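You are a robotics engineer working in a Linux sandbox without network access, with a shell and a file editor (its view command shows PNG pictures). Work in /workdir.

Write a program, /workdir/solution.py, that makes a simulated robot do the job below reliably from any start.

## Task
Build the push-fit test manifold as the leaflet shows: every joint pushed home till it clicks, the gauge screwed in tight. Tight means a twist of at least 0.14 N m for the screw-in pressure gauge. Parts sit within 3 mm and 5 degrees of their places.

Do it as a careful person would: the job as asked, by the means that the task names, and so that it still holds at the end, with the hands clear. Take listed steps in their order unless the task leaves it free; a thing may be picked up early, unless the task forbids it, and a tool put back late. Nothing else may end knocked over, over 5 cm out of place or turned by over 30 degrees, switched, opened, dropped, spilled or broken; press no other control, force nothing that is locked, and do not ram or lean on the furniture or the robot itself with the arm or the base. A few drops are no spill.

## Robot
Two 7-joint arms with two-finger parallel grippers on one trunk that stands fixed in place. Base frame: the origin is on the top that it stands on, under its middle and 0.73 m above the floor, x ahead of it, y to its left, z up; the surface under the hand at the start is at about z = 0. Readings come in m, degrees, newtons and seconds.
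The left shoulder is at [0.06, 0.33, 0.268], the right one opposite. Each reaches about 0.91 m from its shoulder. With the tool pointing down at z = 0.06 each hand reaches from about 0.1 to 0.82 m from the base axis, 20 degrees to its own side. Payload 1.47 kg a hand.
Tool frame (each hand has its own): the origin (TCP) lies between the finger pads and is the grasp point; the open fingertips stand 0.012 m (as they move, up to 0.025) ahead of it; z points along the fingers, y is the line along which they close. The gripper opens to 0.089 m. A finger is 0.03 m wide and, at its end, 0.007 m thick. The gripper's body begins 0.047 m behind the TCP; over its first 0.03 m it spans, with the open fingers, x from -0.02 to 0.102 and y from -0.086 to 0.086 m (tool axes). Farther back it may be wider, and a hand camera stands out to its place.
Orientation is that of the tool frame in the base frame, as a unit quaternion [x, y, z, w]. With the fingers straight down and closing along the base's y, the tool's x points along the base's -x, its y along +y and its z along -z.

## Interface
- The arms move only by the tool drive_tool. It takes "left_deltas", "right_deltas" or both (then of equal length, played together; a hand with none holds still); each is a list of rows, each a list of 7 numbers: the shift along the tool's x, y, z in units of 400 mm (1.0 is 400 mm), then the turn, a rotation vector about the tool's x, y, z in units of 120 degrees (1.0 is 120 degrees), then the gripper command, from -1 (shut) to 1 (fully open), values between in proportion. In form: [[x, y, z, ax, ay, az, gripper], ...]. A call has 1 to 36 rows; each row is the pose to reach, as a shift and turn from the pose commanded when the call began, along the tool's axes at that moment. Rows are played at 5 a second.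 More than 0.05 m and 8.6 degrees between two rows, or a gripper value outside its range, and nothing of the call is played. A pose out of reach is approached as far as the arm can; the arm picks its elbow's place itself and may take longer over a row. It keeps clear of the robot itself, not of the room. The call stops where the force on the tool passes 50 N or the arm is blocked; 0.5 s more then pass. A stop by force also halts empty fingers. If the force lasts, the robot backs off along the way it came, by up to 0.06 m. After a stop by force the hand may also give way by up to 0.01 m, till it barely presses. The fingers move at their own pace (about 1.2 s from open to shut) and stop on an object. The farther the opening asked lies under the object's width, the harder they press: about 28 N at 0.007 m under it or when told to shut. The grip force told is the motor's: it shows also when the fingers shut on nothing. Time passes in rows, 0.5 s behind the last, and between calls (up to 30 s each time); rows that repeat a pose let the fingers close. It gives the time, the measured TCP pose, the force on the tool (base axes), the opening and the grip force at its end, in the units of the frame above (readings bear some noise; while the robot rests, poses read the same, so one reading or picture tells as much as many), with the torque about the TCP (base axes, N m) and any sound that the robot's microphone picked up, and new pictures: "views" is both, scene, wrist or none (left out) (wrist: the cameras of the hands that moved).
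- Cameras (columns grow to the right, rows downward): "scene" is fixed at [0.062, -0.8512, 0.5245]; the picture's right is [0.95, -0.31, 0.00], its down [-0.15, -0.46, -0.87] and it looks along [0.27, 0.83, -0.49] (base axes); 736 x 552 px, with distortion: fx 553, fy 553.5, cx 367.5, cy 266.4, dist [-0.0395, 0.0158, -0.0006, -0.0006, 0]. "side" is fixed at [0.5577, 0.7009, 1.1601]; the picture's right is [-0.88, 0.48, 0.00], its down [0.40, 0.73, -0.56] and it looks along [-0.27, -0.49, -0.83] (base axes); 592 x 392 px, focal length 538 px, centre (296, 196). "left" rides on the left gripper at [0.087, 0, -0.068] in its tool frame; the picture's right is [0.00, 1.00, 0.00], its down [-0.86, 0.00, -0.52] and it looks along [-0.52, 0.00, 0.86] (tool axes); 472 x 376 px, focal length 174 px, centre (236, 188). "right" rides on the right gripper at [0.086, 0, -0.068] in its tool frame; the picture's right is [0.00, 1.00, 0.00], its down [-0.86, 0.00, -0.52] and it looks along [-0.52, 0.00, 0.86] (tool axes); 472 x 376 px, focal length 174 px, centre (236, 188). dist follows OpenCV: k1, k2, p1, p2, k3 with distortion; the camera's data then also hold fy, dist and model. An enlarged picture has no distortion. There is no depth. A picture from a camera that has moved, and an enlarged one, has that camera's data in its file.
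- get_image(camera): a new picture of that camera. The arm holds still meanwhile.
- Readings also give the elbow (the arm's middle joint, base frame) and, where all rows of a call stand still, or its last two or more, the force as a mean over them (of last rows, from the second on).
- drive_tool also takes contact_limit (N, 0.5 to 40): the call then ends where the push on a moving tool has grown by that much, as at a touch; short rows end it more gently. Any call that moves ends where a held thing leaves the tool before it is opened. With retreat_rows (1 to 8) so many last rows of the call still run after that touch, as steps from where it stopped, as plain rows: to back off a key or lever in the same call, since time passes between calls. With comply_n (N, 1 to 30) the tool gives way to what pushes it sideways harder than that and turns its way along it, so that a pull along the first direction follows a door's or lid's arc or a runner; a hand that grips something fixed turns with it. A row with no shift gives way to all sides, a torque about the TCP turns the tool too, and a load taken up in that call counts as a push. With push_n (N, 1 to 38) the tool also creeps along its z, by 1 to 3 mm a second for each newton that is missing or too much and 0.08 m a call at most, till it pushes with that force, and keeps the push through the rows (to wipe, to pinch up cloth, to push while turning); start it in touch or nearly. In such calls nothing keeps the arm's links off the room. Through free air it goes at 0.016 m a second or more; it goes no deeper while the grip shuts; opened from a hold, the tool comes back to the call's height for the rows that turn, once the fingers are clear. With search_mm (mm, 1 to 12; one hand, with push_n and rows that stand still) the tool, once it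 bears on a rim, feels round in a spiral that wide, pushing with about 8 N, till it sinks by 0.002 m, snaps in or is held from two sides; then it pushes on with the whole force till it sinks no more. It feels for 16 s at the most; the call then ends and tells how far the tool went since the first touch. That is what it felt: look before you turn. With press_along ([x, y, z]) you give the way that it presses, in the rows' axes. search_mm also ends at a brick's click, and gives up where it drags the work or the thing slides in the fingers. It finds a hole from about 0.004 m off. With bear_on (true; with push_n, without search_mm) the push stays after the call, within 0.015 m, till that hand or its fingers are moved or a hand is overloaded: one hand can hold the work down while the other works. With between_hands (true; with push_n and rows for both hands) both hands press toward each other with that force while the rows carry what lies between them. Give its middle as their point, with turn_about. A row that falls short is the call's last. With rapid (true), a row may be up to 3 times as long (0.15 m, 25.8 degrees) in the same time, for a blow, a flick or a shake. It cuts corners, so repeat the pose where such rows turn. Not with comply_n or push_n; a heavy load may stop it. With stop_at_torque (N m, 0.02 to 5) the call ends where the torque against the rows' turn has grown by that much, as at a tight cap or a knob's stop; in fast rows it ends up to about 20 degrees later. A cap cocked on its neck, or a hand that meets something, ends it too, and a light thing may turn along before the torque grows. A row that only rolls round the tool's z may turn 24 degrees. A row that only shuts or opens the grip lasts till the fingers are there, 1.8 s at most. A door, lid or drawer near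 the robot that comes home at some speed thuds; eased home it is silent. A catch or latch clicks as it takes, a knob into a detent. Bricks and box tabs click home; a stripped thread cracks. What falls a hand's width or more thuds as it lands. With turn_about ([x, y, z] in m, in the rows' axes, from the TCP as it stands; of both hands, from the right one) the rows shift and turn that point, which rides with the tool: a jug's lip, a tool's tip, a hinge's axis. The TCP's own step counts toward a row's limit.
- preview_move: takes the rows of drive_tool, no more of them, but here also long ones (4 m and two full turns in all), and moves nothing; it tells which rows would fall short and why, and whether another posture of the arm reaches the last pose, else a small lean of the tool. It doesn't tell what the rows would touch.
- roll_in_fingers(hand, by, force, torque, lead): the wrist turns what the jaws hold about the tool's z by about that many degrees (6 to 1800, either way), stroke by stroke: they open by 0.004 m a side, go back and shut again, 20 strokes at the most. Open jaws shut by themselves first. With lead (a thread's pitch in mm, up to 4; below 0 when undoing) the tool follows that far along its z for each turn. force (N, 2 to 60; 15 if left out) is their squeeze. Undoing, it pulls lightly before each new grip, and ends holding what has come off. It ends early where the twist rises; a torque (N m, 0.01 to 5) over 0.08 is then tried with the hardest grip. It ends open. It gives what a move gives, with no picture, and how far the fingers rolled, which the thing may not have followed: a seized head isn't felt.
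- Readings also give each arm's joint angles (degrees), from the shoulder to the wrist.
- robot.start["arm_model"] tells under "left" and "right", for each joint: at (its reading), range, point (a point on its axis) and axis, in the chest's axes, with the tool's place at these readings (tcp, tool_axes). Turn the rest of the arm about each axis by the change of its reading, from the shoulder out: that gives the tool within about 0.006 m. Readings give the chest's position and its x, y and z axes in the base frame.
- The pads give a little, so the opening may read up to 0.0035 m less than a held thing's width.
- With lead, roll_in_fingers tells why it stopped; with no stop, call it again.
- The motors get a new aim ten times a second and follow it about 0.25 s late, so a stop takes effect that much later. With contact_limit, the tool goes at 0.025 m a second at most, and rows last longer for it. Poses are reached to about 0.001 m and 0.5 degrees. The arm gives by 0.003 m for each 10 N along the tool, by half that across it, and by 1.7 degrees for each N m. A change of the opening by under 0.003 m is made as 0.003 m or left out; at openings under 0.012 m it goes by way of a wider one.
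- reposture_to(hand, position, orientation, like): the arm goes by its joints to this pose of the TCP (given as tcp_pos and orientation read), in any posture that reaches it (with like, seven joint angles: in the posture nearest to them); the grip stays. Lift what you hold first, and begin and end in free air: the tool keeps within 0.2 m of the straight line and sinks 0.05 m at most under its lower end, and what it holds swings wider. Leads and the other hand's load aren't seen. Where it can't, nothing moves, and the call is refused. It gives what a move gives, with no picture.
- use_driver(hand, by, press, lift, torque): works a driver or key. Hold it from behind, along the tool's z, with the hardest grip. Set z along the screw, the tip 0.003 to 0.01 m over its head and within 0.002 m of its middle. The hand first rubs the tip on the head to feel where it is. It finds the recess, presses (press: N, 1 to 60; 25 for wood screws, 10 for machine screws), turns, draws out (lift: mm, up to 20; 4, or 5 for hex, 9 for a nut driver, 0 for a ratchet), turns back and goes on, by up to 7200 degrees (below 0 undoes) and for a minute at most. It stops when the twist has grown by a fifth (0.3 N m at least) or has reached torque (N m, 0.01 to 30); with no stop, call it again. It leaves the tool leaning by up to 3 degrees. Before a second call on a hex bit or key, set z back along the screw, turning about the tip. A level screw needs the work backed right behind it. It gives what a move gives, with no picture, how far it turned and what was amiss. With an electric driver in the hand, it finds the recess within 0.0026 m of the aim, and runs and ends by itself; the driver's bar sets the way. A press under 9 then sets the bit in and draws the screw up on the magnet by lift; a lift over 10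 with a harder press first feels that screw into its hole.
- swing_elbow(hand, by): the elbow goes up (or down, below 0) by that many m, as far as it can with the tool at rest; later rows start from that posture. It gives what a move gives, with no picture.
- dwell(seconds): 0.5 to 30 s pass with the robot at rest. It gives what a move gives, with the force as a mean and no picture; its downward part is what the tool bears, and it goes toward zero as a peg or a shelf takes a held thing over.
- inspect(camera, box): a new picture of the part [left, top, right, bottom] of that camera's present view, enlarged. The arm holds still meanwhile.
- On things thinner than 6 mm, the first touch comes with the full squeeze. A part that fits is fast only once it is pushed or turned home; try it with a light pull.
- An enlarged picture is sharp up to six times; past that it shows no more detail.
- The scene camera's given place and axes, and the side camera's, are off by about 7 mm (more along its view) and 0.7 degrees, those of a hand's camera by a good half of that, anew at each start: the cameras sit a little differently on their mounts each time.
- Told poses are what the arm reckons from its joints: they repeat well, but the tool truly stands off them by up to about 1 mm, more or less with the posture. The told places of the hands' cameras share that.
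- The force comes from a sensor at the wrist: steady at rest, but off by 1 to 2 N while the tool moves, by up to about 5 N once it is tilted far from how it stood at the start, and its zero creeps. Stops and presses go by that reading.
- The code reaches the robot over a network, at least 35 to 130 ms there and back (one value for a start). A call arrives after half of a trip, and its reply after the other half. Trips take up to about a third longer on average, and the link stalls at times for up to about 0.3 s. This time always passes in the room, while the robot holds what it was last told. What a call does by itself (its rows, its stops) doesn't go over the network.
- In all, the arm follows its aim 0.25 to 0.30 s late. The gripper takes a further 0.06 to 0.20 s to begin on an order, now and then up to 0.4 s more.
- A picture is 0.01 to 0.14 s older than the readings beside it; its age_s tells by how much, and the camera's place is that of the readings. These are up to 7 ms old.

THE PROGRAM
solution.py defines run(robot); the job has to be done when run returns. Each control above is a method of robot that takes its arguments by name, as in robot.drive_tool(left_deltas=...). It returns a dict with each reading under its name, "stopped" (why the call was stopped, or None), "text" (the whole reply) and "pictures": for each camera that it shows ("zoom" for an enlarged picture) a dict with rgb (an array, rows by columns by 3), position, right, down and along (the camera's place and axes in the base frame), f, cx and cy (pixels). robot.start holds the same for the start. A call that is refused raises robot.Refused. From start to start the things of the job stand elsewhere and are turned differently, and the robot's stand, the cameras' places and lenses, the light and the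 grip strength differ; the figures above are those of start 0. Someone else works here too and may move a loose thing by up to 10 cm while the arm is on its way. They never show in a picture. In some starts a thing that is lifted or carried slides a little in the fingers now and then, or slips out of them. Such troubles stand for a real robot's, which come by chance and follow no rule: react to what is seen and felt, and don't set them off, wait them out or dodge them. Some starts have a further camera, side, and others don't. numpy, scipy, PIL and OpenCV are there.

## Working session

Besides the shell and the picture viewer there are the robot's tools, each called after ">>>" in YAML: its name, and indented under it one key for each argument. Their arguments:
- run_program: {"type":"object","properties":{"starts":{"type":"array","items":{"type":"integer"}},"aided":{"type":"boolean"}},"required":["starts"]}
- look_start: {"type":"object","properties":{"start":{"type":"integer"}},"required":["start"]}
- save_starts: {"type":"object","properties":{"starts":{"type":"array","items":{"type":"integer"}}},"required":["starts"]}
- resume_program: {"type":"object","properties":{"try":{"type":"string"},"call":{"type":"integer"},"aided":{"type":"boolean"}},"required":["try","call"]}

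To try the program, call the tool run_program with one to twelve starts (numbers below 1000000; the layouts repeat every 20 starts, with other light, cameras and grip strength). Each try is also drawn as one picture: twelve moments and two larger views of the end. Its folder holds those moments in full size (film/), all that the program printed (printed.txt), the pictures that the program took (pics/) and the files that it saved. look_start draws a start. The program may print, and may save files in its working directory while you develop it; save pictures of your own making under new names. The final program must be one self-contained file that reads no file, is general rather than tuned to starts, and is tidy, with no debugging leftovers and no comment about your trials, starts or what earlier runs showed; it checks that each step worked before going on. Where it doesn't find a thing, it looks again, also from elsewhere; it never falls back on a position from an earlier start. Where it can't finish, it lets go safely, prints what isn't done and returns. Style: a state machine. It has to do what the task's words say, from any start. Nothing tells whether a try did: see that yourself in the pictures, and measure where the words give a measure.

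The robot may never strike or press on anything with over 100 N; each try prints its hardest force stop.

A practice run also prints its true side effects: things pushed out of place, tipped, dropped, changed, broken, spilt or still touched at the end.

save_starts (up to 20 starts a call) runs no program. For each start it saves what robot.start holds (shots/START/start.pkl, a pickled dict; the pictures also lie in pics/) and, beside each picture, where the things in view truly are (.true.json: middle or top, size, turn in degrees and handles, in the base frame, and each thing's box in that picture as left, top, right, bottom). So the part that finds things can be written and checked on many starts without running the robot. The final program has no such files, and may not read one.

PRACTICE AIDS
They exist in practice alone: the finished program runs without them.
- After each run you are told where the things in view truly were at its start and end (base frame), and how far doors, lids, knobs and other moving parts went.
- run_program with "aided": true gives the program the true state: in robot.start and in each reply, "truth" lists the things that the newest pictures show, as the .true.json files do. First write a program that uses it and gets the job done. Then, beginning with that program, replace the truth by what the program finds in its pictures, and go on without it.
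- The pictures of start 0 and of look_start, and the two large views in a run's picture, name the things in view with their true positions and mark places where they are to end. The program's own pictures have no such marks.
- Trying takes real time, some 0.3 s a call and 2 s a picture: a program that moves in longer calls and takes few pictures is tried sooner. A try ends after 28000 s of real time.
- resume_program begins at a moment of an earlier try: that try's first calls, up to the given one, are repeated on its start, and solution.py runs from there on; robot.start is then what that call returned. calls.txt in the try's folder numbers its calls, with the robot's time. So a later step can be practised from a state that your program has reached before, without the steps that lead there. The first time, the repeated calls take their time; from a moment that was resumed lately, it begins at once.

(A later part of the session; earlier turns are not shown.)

```bash
cd /workdir && ls -la . src dev && wc -l src/*.py
```

```text
.:
total 144
drwxr-xr-x 11 agent agent   4096 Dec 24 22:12 .
drwxr-xr-x 22 root  root    4096 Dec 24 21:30 ..
drwxr-xr-x  2 agent agent   4096 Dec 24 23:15 dev
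drwxr-xr-x  2 agent agent   4096 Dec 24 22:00 exp
drwxr-xr-x  2 agent agent   4096 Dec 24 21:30 pics
drwxr-xr-x 25 agent agent   4096 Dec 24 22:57 runs
drwxr-xr-x 22 agent agent   4096 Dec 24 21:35 shots
-rw-r--r--  1 agent agent 101056 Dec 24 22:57 solution.py
drwxr-xr-x  2 agent agent   4096 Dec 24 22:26 src
drwxr-xr-x  3 agent agent   4096 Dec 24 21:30 start0
drwxr-xr-x  2 agent agent   4096 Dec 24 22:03 tools
drwxr-xr-x  2 agent agent   4096 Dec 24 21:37 view

dev:
total 3332
drwxr-xr-x  2 agent agent    4096 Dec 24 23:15 .
drwxr-xr-x 11 agent agent    4096 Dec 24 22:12 ..
-rw-r--r--  1 agent agent     554 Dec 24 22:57 build.py
-rw-r--r--  1 agent agent    1019 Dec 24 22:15 c2.py
-rw-r--r--  1 agent agent     430 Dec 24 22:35 ed.py
-rw-r--r--  1 agent agent    1624 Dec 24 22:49 fake.py
-rw-r--r--  1 agent agent     445 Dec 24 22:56 fm.py
-rw-r--r--  1 agent agent    1509 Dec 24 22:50 hooks.py
-rwxr-xr-x  1 agent agent     148 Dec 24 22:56 lg.sh
-rw-r--r--  1 agent agent     319 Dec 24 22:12 lib.py
-rw-r--r--  1 agent agent   14713 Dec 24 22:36 poses.pkl
-rw-r--r--  1 agent agent    1076 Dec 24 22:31 replay.py
-rw-r--r--  1 agent agent 3260617 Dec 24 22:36 samples.pkl
-rw-r--r--  1 agent agent     631 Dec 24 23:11 seatlog.py
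-rw-r--r--  1 agent agent    1026 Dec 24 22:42 t10.py
-rw-r--r--  1 agent agent    1640 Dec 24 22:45 t11.py
-rw-r--r--  1 agent agent    1216 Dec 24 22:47 t12.py
-rw-r--r--  1 agent agent    1457 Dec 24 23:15 t13.py
-rw-r--r--  1 agent agent     789 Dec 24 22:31 t3.py
-rw-r--r--  1 agent agent     282 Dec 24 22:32 t4.py
-rw-r--r--  1 agent agent    1631 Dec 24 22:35 t5.py
-rw-r--r--  1 agent agent    1978 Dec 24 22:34 t6.py
-rw-r--r--  1 agent agent     738 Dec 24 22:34 t7.py
-rw-r--r--  1 agent agent    1548 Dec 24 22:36 t8.py
-rw-r--r--  1 agent agent     991 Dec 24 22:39 t9.py
-rw-r--r--  1 agent agent     921 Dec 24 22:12 t_arm.py
-rw-r--r--  1 agent agent    1545 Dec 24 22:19 t_v1.py
-rw-r--r--  1 agent agent    2262 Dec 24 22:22 t_v2.py
-rw-r--r--  1 agent agent    1282 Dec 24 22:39 viz.py
-rw-r--r--  1 agent agent    1457 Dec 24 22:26 x_data.py
-rw-r--r--  1 agent agent     648 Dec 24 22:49 x_find.py
-rw-r--r--  1 agent agent    5390 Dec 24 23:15 x_run.py
-rw-r--r--  1 agent agent    1744 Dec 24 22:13 x_survey.py

src:
total 120
drwxr-xr-x  2 agent agent  4096 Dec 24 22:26 .
drwxr-xr-x 11 agent agent  4096 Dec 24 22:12 ..
-rw-r--r--  1 agent agent  2063 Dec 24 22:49 10_geometry.py
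-rw-r--r--  1 agent agent  7533 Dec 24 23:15 20_shapes.py
-rw-r--r--  1 agent agent 12170 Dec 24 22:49 30_arm.py
-rw-r--r--  1 agent agent 20542 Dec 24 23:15 40_vision.py
-rw-r--r--  1 agent agent 10151 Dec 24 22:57 50_bench.py
-rw-r--r--  1 agent agent 10740 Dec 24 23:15 60_hand.py
-rw-r--r--  1 agent agent 18926 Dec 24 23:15 70_planner.py
-rw-r--r--  1 agent agent 17417 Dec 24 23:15 80_job.py
   78 src/10_geometry.py
  162 src/20_shapes.py
  204 src/30_arm.py
  353 src/40_vision.py
  186 src/50_bench.py
  203 src/60_hand.py
  320 src/70_planner.py
  344 src/80_job.py
 1850 total
```

```bash
cd /workdir && cat src/10_geometry.py src/20_shapes.py
```

```text
import itertools
from dataclasses import dataclass, field, replace

import cv2
import numpy as np
from scipy.sparse.csgraph import dijkstra
from scipy.spatial.transform import Rotation

MM = 0.001
UP = np.array([0.0, 0.0, 1.0])


class Setback(Exception):
    """A step did not come out as it should; the job takes stock and tries again."""


class NoWay(Setback):
    """The planner found no clear way."""


# ---------------------------------------------------------------------------
# Poses are 4 x 4 matrices; lengths are in metres unless a name says otherwise.
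# ---------------------------------------------------------------------------

def frame(origin=(0, 0, 0), axes=None):
    pose = np.eye(4)
    pose[:3, 3] = origin
    if axes is not None:
        pose[:3, :3] = axes
    return pose


def shift(x=0.0, y=0.0, z=0.0):
    return frame((x, y, z))


def turn(axis, degrees):
    return frame(axes=Rotation.from_euler(axis, degrees, degrees=True).as_matrix())


def nudge(vector):
    """The pose for a shift (first three) and a rotation vector in radians (last three)."""
    return frame(vector[:3], cv2.Rodrigues(np.array(vector[3:], float))[0])


def inverse(pose):
    return frame(-pose[:3, 3] @ pose[:3, :3], pose[:3, :3].T)


def carry(pose, points):
    return np.asarray(points) @ pose[:3, :3].T + pose[:3, 3]


def unit(vector):
    return vector / np.maximum(np.linalg.norm(vector, axis=-1, keepdims=True), 1e-12)


def rotation_vector(pose):
    """In degrees."""
    return Rotation.from_matrix(pose[:3, :3]).as_rotvec(degrees=True)


def bearing(vector):
    return np.degrees(np.arctan2(vector[1], vector[0]))


def wrapped(degrees):
    return (degrees + 180.0) % 360.0 - 180.0


def lean(pose):
    """Degrees between the pose's z and straight up."""
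    return np.degrees(np.arccos(np.clip(pose[2, 2], -1, 1)))


def tool_pose(position, yaw=0.0, pitch=0.0):
    """Fingers down. At yaw 0 the camera is on the robot's side; pitch leans the fingertips to it."""
    return shift(*position) @ turn('z', yaw) @ turn('y', 180 + pitch)


# ---------------------------------------------------------------------------
# What the kit looks like. A shape is a set of coloured convex pieces for the
# cameras and a few coarse solids for keeping clear. Sizes are given in mm.
# ---------------------------------------------------------------------------

@dataclass
class Piece:
    corners: np.ndarray
    colour: str
    layer: int = 2      # lower layers are painted first, whatever their distance
    coaxial: bool = False


@dataclass
class Solid:
    pose: np.ndarray
    half: np.ndarray
    round: bool         # a cylinder along z, else a box


def lathe(colour, *profile, sides=36, at=np.eye(4), layer=2):
    """A convex turned piece along z; the profile is a series of (height, radius)."""
    angles = np.arange(sides) * 2 * np.pi / sides
    rings = [np.c_[r * np.cos(angles), r * np.sin(angles), np.full(sides, z)] for z, r in profile]
    return Piece(carry(at, np.vstack(rings) * MM), colour, layer, sides > 6 and np.allclose(at[:2, 2:], 0))


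def hexagon(colour, bottom, top, radius):
    return lathe(colour, (bottom, radius), (top, radius), sides=6, at=turn('z', 30))


def block(colour, xs, ys, zs, at=np.eye(4), layer=2):
    return Piece(carry(at, np.array(list(itertools.product(xs, ys, zs))) * MM), colour, layer)


def cylinder(radius, bottom, top, at=np.eye(4)):
    return Solid(at @ shift(z=(bottom + top) / 2 * MM), np.array([radius, 1e3, (top - bottom) / 2]) * MM, True)


def box(xs, ys, zs, at=np.eye(4)):
    spans = np.array([xs, ys, zs]) * MM
    return Solid(at @ shift(*spans.mean(1)), np.abs(spans[:, 1] - spans[:, 0]) / 2, False)


def spot(x, y, z=0.0):
    return shift(x * MM, y * MM, z * MM)


@dataclass(eq=False)
class Body:
    """A thing of the kit. A part's origin is the middle of the end that goes down, z its axis."""
    name: str
    pieces: list
    solids: list
    length: float = 0.0
    radius: float = 0.0
    grips: tuple = ()   # (from, to, radius): the stretches of the axis where the fingers may hold it
    pose: np.ndarray = None
    sunk: float = 0.0   # how much of its lower end is out of sight in a hole
    front: int = 0      # bodies with a higher number are painted over those with a lower one

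    def point(self, height):
        return carry(self.pose, [0, 0, height])

    def middle(self):
        return self.point(self.length / 2)

    def placed_solids(self):
        return [Solid(self.pose @ solid.pose, solid.half, solid.round) for solid in self.solids]


def socket_pieces(at=np.eye(4), collet='grey'):
    """The collet and ribbed nut of a push-fit socket whose mouth is at z = 0, facing down."""
    return [lathe('black', (-0.05, 7.9), at=at),
            lathe(collet, (0, 11), (3, 11), at=at),
            lathe('white', (3, 12.3), (4.2, 13.4), (16, 13.4), (18, 11.7), at=at)]


def make_pipe(colour, length, tape):
    pieces = [lathe('copper', (0, 7.5), (tape[0], 7.5)),
              lathe(colour, (tape[0], 7.6), (tape[1], 7.6)),
              lathe('copper', (tape[1], 7.5), (length, 7.5)),
              lathe('bore', (length + 0.05, 6.7)), lathe('bore', (-0.05, 6.7))]
    return Body(colour + ' pipe', pieces, [cylinder(7.5, 0, length)], length * MM, 7.5 * MM, ((0, length, 7.5),))


def make_parts():
    lever_side, nut = spot(0, 0, 37) @ turn('y', 90), (4, 16, 13.3)
    parts = [
        make_pipe('red', 130, (94, 106)),
        make_pipe('blue', 75, (39, 51)),
        make_pipe('green', 100, (64, 76)),
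        make_pipe('yellow', 60, (24, 36)),
        Body('gauge fitting',
             socket_pieces() + [lathe('white', (18, 11.7), (27, 11.7)),
                                hexagon('white', 27, 41, 13.6),
                                lathe('brass', (41.05, 8)), lathe('hidden', (41.1, 6.6))],
             [cylinder(13.5, 0, 41)], 41 * MM, 13.4 * MM, (nut, (27, 41, 12.9))),
        Body('gauge',
             [lathe('brass', (0, 6.5), (12, 6.5)), lathe('brass', (12, 8), (20, 8)),
              lathe('black', (20, 24.5), (38, 24.5)), lathe('chrome', (38, 25), (43, 25)),
              lathe('white', (43.05, 22))],
             [cylinder(8, 0, 20), cylinder(25, 20, 43)], 43 * MM, 25 * MM, ((20, 43, 25),)),
        Body('relief valve',
             socket_pieces() + [lathe('white', (18, 11.7), (26, 11.7)),
                                lathe('brass', (26, 11.2), (35, 11.2)),
                                lathe('brass', (35, 9), (58, 9)),
                                lathe('red', (58, 9.5), (59, 10.4), (66, 10.4), (68, 8.5))],
             [cylinder(13.4, 0, 36), cylinder(10.5, 36, 68)], 68 * MM, 13.4 * MM, (nut, (56, 68, 10.3))),
        Body('shut-off valve',
             socket_pieces() + socket_pieces(spot(0, 0, 74) @ turn('x', 180))
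             + [lathe('white', (18, 11.7), (21, 11.7)), lathe('white', (53, 11.7), (56, 11.7)),
                lathe('white', (21, 11.6), (23, 12.9), (51, 12.9), (53, 11.6)),
                lathe('white', (12, 6.5), (18.8, 6.5), at=lever_side),
                block('blue', (18.8, 23.5), (-5, 5), (29.5, 66.5))],
             [cylinder(13.4, 0, 74), box((12, 25), (-6.5, 6.5), (29.5, 66.5))], 74 * MM, 13.4 * MM,
             (nut, (58, 70, 13.3))),
        Body('stop end',
             socket_pieces() + [lathe('white', (18, 11.7), (26, 11.7), (28.5, 10.6), (31, 9.2))],
             [cylinder(13.4, 0, 31)], 31 * MM, 13.4 * MM, (nut,))]
    return {part.name: part for part in parts}


TEES = {'green': -95, 'red': 0, 'blue': 95}     # mm along the manifold's y; its dots lie toward -x
TEE_TOP = 72
BOARD_TOP = 5
PEGS = ((-45, 80), (-45, 0), (45, 80), (0, -80))
CUP = (45, 0)
RACK_HOLES = ((-40, -30), (-40, 30), (40, -30), (40, 30))
RACK_TOP, RACK_FLOOR = 22, 5


def make_fixtures():
    header = spot(0, 0, 36) @ turn('x', -90)
    pieces = [block('white', (-44, 44), (-184, 184), (0, 20), layer=0),
              lathe('copper', (-178, 7.5), (160, 7.5), at=header, layer=1),
              lathe('brass', (160, 10), (178, 10), at=header), lathe('brass', (178, 4), (198, 4), at=header)]
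    solids = [box((-44, 44), (-184, 184), (0, 20)), cylinder(14, -180, 185, header), cylinder(5, 185, 210, header)]
    for colour, y in TEES.items():
        pieces += [lathe(colour, (20, 7), at=spot(-31, y), layer=1),
                   lathe('white', (y - 33, 13), (y + 33, 13), at=header, layer=1.5)]
        pieces += socket_pieces(spot(0, y, TEE_TOP) @ turn('x', 180), colour)
        solids.append(cylinder(13.5, 20, TEE_TOP, spot(0, y)))
    manifold = Body('manifold', pieces, solids)

    board = Body('board',
                 [block('wood', (-75, 75), (-110, 110), (0, BOARD_TOP), layer=0),
                  lathe('wood', (5, 13.5), (14, 13.5), at=spot(*CUP)), lathe('bore', (14.05, 7), at=spot(*CUP))],
                 [box((-75, 75), (-110, 110), (-20, BOARD_TOP)), cylinder(13.5, 0, 15, spot(*CUP))]
                 + [cylinder(6.5, 0, 16, spot(*peg)) for peg in PEGS])

    rack_box = (-70, 70), (-60, 60), (0, RACK_TOP)
    holes = [lathe('bore', (RACK_TOP, 8.3), at=spot(*hole), layer=1) for hole in RACK_HOLES]
    rack = Body('rack', [block('wood', *rack_box, layer=0)] + holes, [box(*rack_box)])

    sheet = turn('y', 35)
    leaflet = Body('leaflet', [block('white', (0, 1), (-210, 210), (0, 110), at=sheet),
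                               block('hidden', (0, 1), (-210, 210), (110, 323), at=sheet)],
                   [box((0, 120), (-210, 210), (0, 325), sheet), box((110, 200), (-210, 210), (0, 160))])
    return {body.name: body for body in (manifold, board, rack, leaflet)}
```

```bash
cd /workdir && cat src/80_job.py
```

```text
# ---------------------------------------------------------------------------
# The job
# ---------------------------------------------------------------------------

# The leaflet's steps: each part, and the tee or part that it goes into or onto.
STEPS = (('red pipe', 'red'), ('blue pipe', 'blue'), ('green pipe', 'green'), ('gauge fitting', 'red pipe'),
         ('gauge', 'gauge fitting'), ('relief valve', 'green pipe'), ('shut-off valve', 'blue pipe'),
         ('yellow pipe', 'shut-off valve'), ('stop end', 'yellow pipe'))
SOCKET_DEPTH, THREAD_DEPTH = 0.020, 0.010
MOST_SETBACKS = 8   # for one step


class Job:
    """A state machine: each state is a method that gives the next state, or None at the end."""

    def __init__(self, robot):
        self.link, self.bench, self.random = Link(robot), Bench(), np.random.default_rng(1)
        self.hands = right, left = Hand(self.link, 'right'), Hand(self.link, 'left')
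        right.other, left.other = left, right
        self.planner = Planner(self.bench, self.hands)
        self.overviews, self.setbacks = [], 0
        self.part = self.host = self.joint = None       # the step in hand
        self.hand = self.move = None                    # who does it, and by which move

    def run(self):
        state = self.survey
        while state is not None:
            try:
                state = state()
            except Setback as setback:
                print(f'{state.__name__}: {setback}')
                self.setbacks += 1
                state = self.recover if self.setbacks <= MOST_SETBACKS else None

    # ----- getting about -----

    def travel(self, move):
        """Takes the hand along a clear way to the pose above the move's goal."""
        hand = move.hand
        for direct in (True, False, False):
            solids = self.bench.solids(hand.load) + hand.other.solids()
            way = hand.arm.route(hand.posture, move.posture, solids, hand.spheres(), self.random, direct)
            if way is None:
                break
            try:
                for posture in way[:-1]:
                    hand.reposture(posture, hand.arm.tcp(posture))
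                return hand.reposture(move.posture, move.above)
            except Setback as setback:
                if 'refused' not in str(setback):
                    raise
        raise NoWay(f'no clear way for the {hand.side} arm')

    def take_first(self, moves):
        """Travels the first of the moves that has a clear way, after the other hand has made room."""
        for move in moves[:4]:
            self.rest(move.hand.other)
            try:
                self.travel(move)
                return move
            except NoWay:
                continue
        raise NoWay('no way to get the hand there')

    def resting_moves(self, hand, x, ys):
        outward = np.sign(hand.arm.shoulder[1])
        goals = np.array([tool_pose((x, outward * y, height), outward * yaw, 14)
                          for y in ys for height in (0.43, 0.47) for yaw in (15, 30, 45)])
        moves = self.planner.reach(hand, goals, 0.1 * np.arange(len(goals)), 0, hand.spheres(), margin=0.01)
        if not moves:
            raise NoWay(f'no place for the {hand.side} hand to wait')
        return moves

    def rest(self, hand):
        if hand.load is None and hand.rest is not None and np.abs(hand.posture - hand.rest).max() > 0.15:
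            pose = hand.arm.tcp(hand.rest)
            self.travel(Move(hand, pose, pose, hand.rest, 0))

    def look_at(self, hands, points, border, distance, azimuths=range(180, 540, 30), slants=(19, 2, 39)):
        """Brings the camera of one of the hands near the points and takes a picture of them."""
        middle = np.mean(np.atleast_2d(points), 0)
        moves = [move for hand in hands for move in self.planner.viewpoints(hand, middle, distance, azimuths, slants)]
        hand = self.take_first(sorted(moves, key=lambda move: move.cost)).hand
        hand.move(hand.aim)
        return hand.look(points, border)

    # ----- states: finding things -----

    def survey(self):
        """Looks over the bench from above with both hands and finds the table and what stands fixed on it."""
        for hand in sorted(self.hands, key=lambda hand: abs(hand.pose[1, 3])):
            hand.set_opening(FULL_OPENING)
            self.travel(self.resting_moves(hand, 0.29 + 0.01 * self.setbacks, (0.29, 0.33, 0.25))[0])
        self.overviews = [hand.overview() for hand in self.hands]
        self.bench.find_table(self.overviews)
        for name in self.bench.fixtures:
            if not self.bench.find_fixture(name, self.overviews):
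                raise Setback(f'the {name} was not found')
        self.bench.surveyed = True
        for hand in self.hands:
            hand.rest = self.resting_moves(hand, 0.22, (0.52, 0.48, 0.44, 0.40))[0].posture
        return self.calibrate

    def calibrate(self):
        """Learns how each hand's camera sits on its mount, and where the manifold is, from views of it."""
        manifold, pairs = self.bench.fixtures['manifold'], []
        tees = carry(manifold.pose, np.array([(x, y, z) for y in TEES.values() for x, z in ((0, TEE_TOP), (-31, 20))]) * MM)
        for hand, overview in zip(self.hands, self.overviews):
            outward, views = np.sign(hand.arm.shoulder[1]), [overview]
            for azimuth in (190, 280, 10):
                views.append(self.look_at([hand], tees, 0.02, 0.27, outward * (azimuth + np.array([0, -15, 15, -30, 30]))))
            pairs += [(view, manifold) for view in views]
        for widths in ((6, 3, 1.5), (1, 0.6)):
            fit(pairs, [Unknown(hand.lens, 'correction', 4, 0.5) for hand in self.hands]
                + [Unknown(manifold, 'pose', (6, 6, 0), (0, 0, 1), manifold.pose)], [], widths)
        for name in ('board', 'rack', 'leaflet'):
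            body = self.bench.fixtures[name]
            fit([(view, body) for view in self.overviews], [Unknown(body, 'pose', (8, 8, 0), (0, 0, 2), body.pose)],
                self.bench.known(), (5, 2.5, 1.2))
        for part in self.bench.missing():
            self.bench.find_part(part, self.overviews)
        return self.next_step

    def next_step(self):
        if len(self.bench.mounted) == len(STEPS):
            return self.finish
        name, host = STEPS[len(self.bench.mounted)]
        manifold, self.part = self.bench.fixtures['manifold'], self.bench.parts[name]
        self.host = self.bench.parts.get(host, manifold)
        mouth = (manifold.pose @ spot(0, TEES[host], TEE_TOP))[:3, 3] if host in TEES else self.host.point(self.host.length)
        self.joint = Joint(mouth, THREAD_DEPTH if name == 'gauge' else SOCKET_DEPTH, bearing(-manifold.pose[:3, 0]))
        return self.search if self.bench.missing() else self.approach

    def search(self):
        """Looks for the missing parts from close by: where they were, at the rack, then all over the table."""
        bench = self.bench
        places = [(place, (19, 2, 39)) for name, place in bench.last_seen.items() if bench.parts[name].pose is None]
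        if any(map(is_pipe, bench.missing())):
            places.append((bench.fixtures['rack'].point(0.05), (44, 30)))
        grid = [np.array([x, y, 0]) for x in (0.08, 0.26, 0.44) for y in (-0.16, 0.16, -0.36, 0.36, 0, -0.55, 0.55)]
        places += [(place, (19, 2, 39)) for place in grid if bench.on_table(place)]
        for turned, (place, slants) in itertools.product((0, 150), places):
            if not bench.missing() or turned and self.part.pose is not None:
                break
            try:
                view = self.look_at(self.hands, place, 0.125, 0.3, turned + np.arange(180, 540, 30), slants)
            except NoWay:
                continue
            for part in bench.missing():
                bench.find_part(part, [view], fallen=part.name in bench.last_seen or turned > 0)
        if self.part.pose is None:
            raise Setback(f'the {self.part.name} was not found')
        return self.approach

    # ----- states: taking a part -----

    def approach(self):
        """Brings a hand over the part and makes sure, from close by, how the part lies."""
        part, bench = self.part, self.bench
        for _ in range(4):
            move = self.planner.direct_pick(part, part.pose, self.joint, self.hands)
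            self.staging = move is None
            move = move or self.planner.staging_pick(part, self.hands)
            if move is None:
                raise NoWay(f'no way to take the {part.name}')
            hand, planned = move.hand, part.pose
            seen_here = hand is self.hand and hand.is_near(move.above)
            self.hand, self.move = hand, move
            hand.set_opening(move.opening)
            if seen_here:
                hand.move(move.above)
            else:
                self.take_first([move])
                hand.move(hand.aim)
            self.examine(hand.look(part.middle(), part.length / 2 + 0.03))
            change = part.pose @ inverse(planned)
            if np.linalg.norm(carry(change, part.middle()) - part.middle()) < 0.002 and np.linalg.norm(rotation_vector(change)) < 4:
                move.goal = change @ move.goal
                return self.grip
        raise Setback(f'the {part.name} does not keep its place')

    def examine(self, view):
        if not self.bench.confirm(self.part, view):
            raise Setback(f'the {self.part.name} is no longer where it was')

    def grip(self):
        """Goes down to the part, with a last look on the way, grips it and lifts it."""
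        hand, part, move = self.hand, self.part, self.move
        in_part = inverse(part.pose) @ move.goal
        if not hand.move(lifted(move.goal, 0.035), stride=0.02, rest=1):
            raise Setback('the hand was stopped over the part')
        before = part.pose
        self.examine(hand.look(part.middle(), part.length / 2 + 0.01))
        if np.linalg.norm((part.pose - before)[:3, 3]) > 0.004:
            raise Setback(f'the {part.name} has moved')
        goal = part.pose @ in_part
        if not hand.move(lifted(goal, 0.028)) or not hand.move(goal, stride=0.003, contact_limit=6):
            raise Setback('the fingers met something')
        hand.set_opening(0)
        if abs(hand.width + 0.001 - move.grasp.width) > 0.0045:
            raise Setback(f'the fingers closed to {hand.width / MM:.0f} mm')
        hand.take(part)
        if not hand.move(lifted(goal, 0.025), stride=0.005) or not hand.move(lifted(goal, LIFT), stride=0.02):
            raise Setback('the lift was stopped')
        self.check_load()
        return self.restage if self.staging else self.carry

    def check_load(self):
        """Makes sure that the part is still between the fingers, and finds how it sits there."""
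        hand, part = self.hand, self.part
        if hand.width < self.move.grasp.width - 0.007:
            raise Setback(f'the {part.name} slipped out')
        view = hand.look([part.point(0), part.point(part.length)], 0.015)
        before = hand.in_tool
        support = fit([(view, part)], [hand.grip_unknown(0.5, 0.7)], [], (1.2, 0.6, 0.3))[0]
        if support < 0.45:
            hand.in_tool = before
            support = fit([(view, part)], [hand.grip_unknown(4, 8)], [], (4, 2.5, 1.2, 0.6, 0.3))[0]
        hand.update()
        return view, support

    def restage(self):
        """Sets the part down where it can be taken the right way."""
        hand, part = self.hand, self.part
        move = self.planner.useful_staging(hand, part, inverse(hand.in_tool), self.move.grasp.width, self.joint)
        if move is None:
            raise NoWay(f'no place to set the {part.name} down')
        self.take_first([move])
        self.check_load()
        hand.move(lifted(move.goal, 0.012), stride=0.02)
        hand.move(lifted(move.goal, -0.004), stride=0.001, contact_limit=3)
        hand.forget_load()
        hand.set_opening(min(self.move.grasp.width + 0.016, FULL_OPENING))
        hand.move(move.above, stride=0.015)
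        self.examine(hand.look(part.middle(), part.length / 2 + 0.03))
        self.hand = None
        return self.approach

    # ----- states: mounting it -----

    def carry(self):
        """Brings the part over its joint, and the free hand's camera to the side of it."""
        hand, part = self.hand, self.part
        self.take_first(self.planner.mountings(hand, part, inverse(hand.in_tool), self.move.grasp.width, self.joint))
        hand.move(hand.aim)
        self.check_load()
        try:
            self.watcher = self.take_first(self.planner.side_views(hand, self.host, self.joint)).hand
            self.watcher.move(self.watcher.aim)
        except NoWay:
            self.watcher = None
        self.seen = Joint(self.joint.mouth, self.joint.depth, bearing(part.pose[:3, 0]))
        return self.align

    def sight_joint(self):
        """Finds how the part sits in the fingers and where its joint is, from both in the same pictures."""
        hand, part, mouth = self.hand, self.part, self.joint.mouth
        if hand.width < self.move.grasp.width - 0.007:
            raise Setback(f'the {part.name} slipped out')
        points = [part.point(0), part.point(min(part.length, 0.05)), mouth, mouth - 0.015 * UP]
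        views = [each.look(points, part.radius + 0.008) for each in (hand, self.watcher) if each is not None]
        host = replace(self.host)
        loosely = 3 if len(views) > 1 else 0.7
        unknowns = [hand.grip_unknown(loosely, loosely), Unknown(host, 'pose', (1, 1, 0.7), 0, shift(*mouth))]
        unknowns += [Unknown(view, 'told', slack, 0.12, view.told) for view, slack in zip(views, (0.3, 1.5))]
        fit([(view, body) for view in views for body in (part, host)], unknowns,
            self.bench.known(self.host) + [host], (2.5, 1.2, 0.6, 0.3))
        self.seen.mouth = carry(host.pose @ inverse(self.host.pose), mouth)

    def held_at(self, height, aside=(0, 0)):
        """The tool's pose that puts the held part's end so high above the joint's mouth."""
        return shift(*aside) @ self.seen.place(height, self.seen.heading) @ inverse(self.hand.in_tool)

    def offset(self):
        """From the joint's mouth to the held part's end."""
        return self.part.pose[:3, 3] - self.seen.mouth

    def align(self):
        """Lines the part up over its joint."""
        for height in (0.008, 0.004, 0.004, 0.004):
            self.sight_joint()
            if self.offset()[2] < 0.01 and np.linalg.norm(self.offset()[:2]) < 0.001 and lean(self.part.pose) < 1.2:
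                break
            self.hand.move(self.held_at(height), stride=0.01, rest=1)
        return self.seat

    def seat(self):
        """Lowers the part gently; where it lands on the rim, tries again a little aside."""
        hand, inside = self.hand, 0.003 if self.part.name == 'gauge' else 0.006
        rings = [(0, 0)] + [radius * np.array([np.cos(angle), np.sin(angle)]) for radius, count in ((0.0015, 6),)
                            for angle in np.arange(count) * 2 * np.pi / count]
        for self.aside in rings:
            hand.move(self.held_at(0.003, self.aside), stride=0.01, rest=1)
            hand.move(self.held_at(-inside - 0.003, self.aside), stride=0.001, contact_limit=9)
            if self.offset()[2] < -inside:
                return self.screw if self.part.name == 'gauge' else self.push
        raise Setback(f'the {self.part.name} does not go in')

    def push(self):
        """Pushes harder step by step till the joint clicks, keeping the push straight."""
        hand, clicks = self.hand, self.link.clicks
        hand.move(self.held_at(-0.016, self.aside), stride=0.002, contact_limit=20)
        line = self.offset()[:2]
        for depth in np.arange(0.023, 0.040, 0.0025):
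            self.aside = self.aside - 0.8 * (self.offset()[:2] - line)
            hand.move(self.held_at(-depth, self.aside), stride=0.002)
            if self.link.clicks > clicks or hand.read('contact_force')[2] > 34 or self.offset()[2] < -0.024:
                break
        self.clicked = self.link.clicks > clicks
        return self.release

    def release(self):
        hand, part = self.hand, self.part
        hand.move(hand.pose, stride=0.005)
        hand.forget_load()
        part.pose, part.sunk = self.joint.place(-self.joint.depth, self.seen.heading), self.joint.depth * is_pipe(part)
        hand.set_opening(min(self.move.grasp.width + 0.012, FULL_OPENING))
        hand.move(hand.aim @ shift(z=-DRAW_BACK), stride=0.015)
        print(part.name, 'clicked' if self.clicked else 'NO CLICK')
        self.bench.mounted.append(part.name)
        self.setbacks = 0
        return self.next_step

    def screw(self):
        self.clicked = False
        for _ in range(3):
            reply = self.link.call('roll_in_fingers', hand=self.hand.side, by=1800, lead=1.5, torque=0.2, force=25)
            print(reply['text'][-400:])
            break
        self.hand.aim, self.hand.opening = self.hand.pose, self.hand.width
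        self.hand.forget_load()
        self.hand.set_opening(0.07)
        self.hand.move(lifted(self.hand.aim, 0.05))
        self.part.pose, self.part.sunk = self.joint.place(-self.joint.depth), self.joint.depth
        self.bench.mounted.append(self.part.name)
        return self.next_step

    def recover(self):
        return None

    def finish(self):
        return None
```

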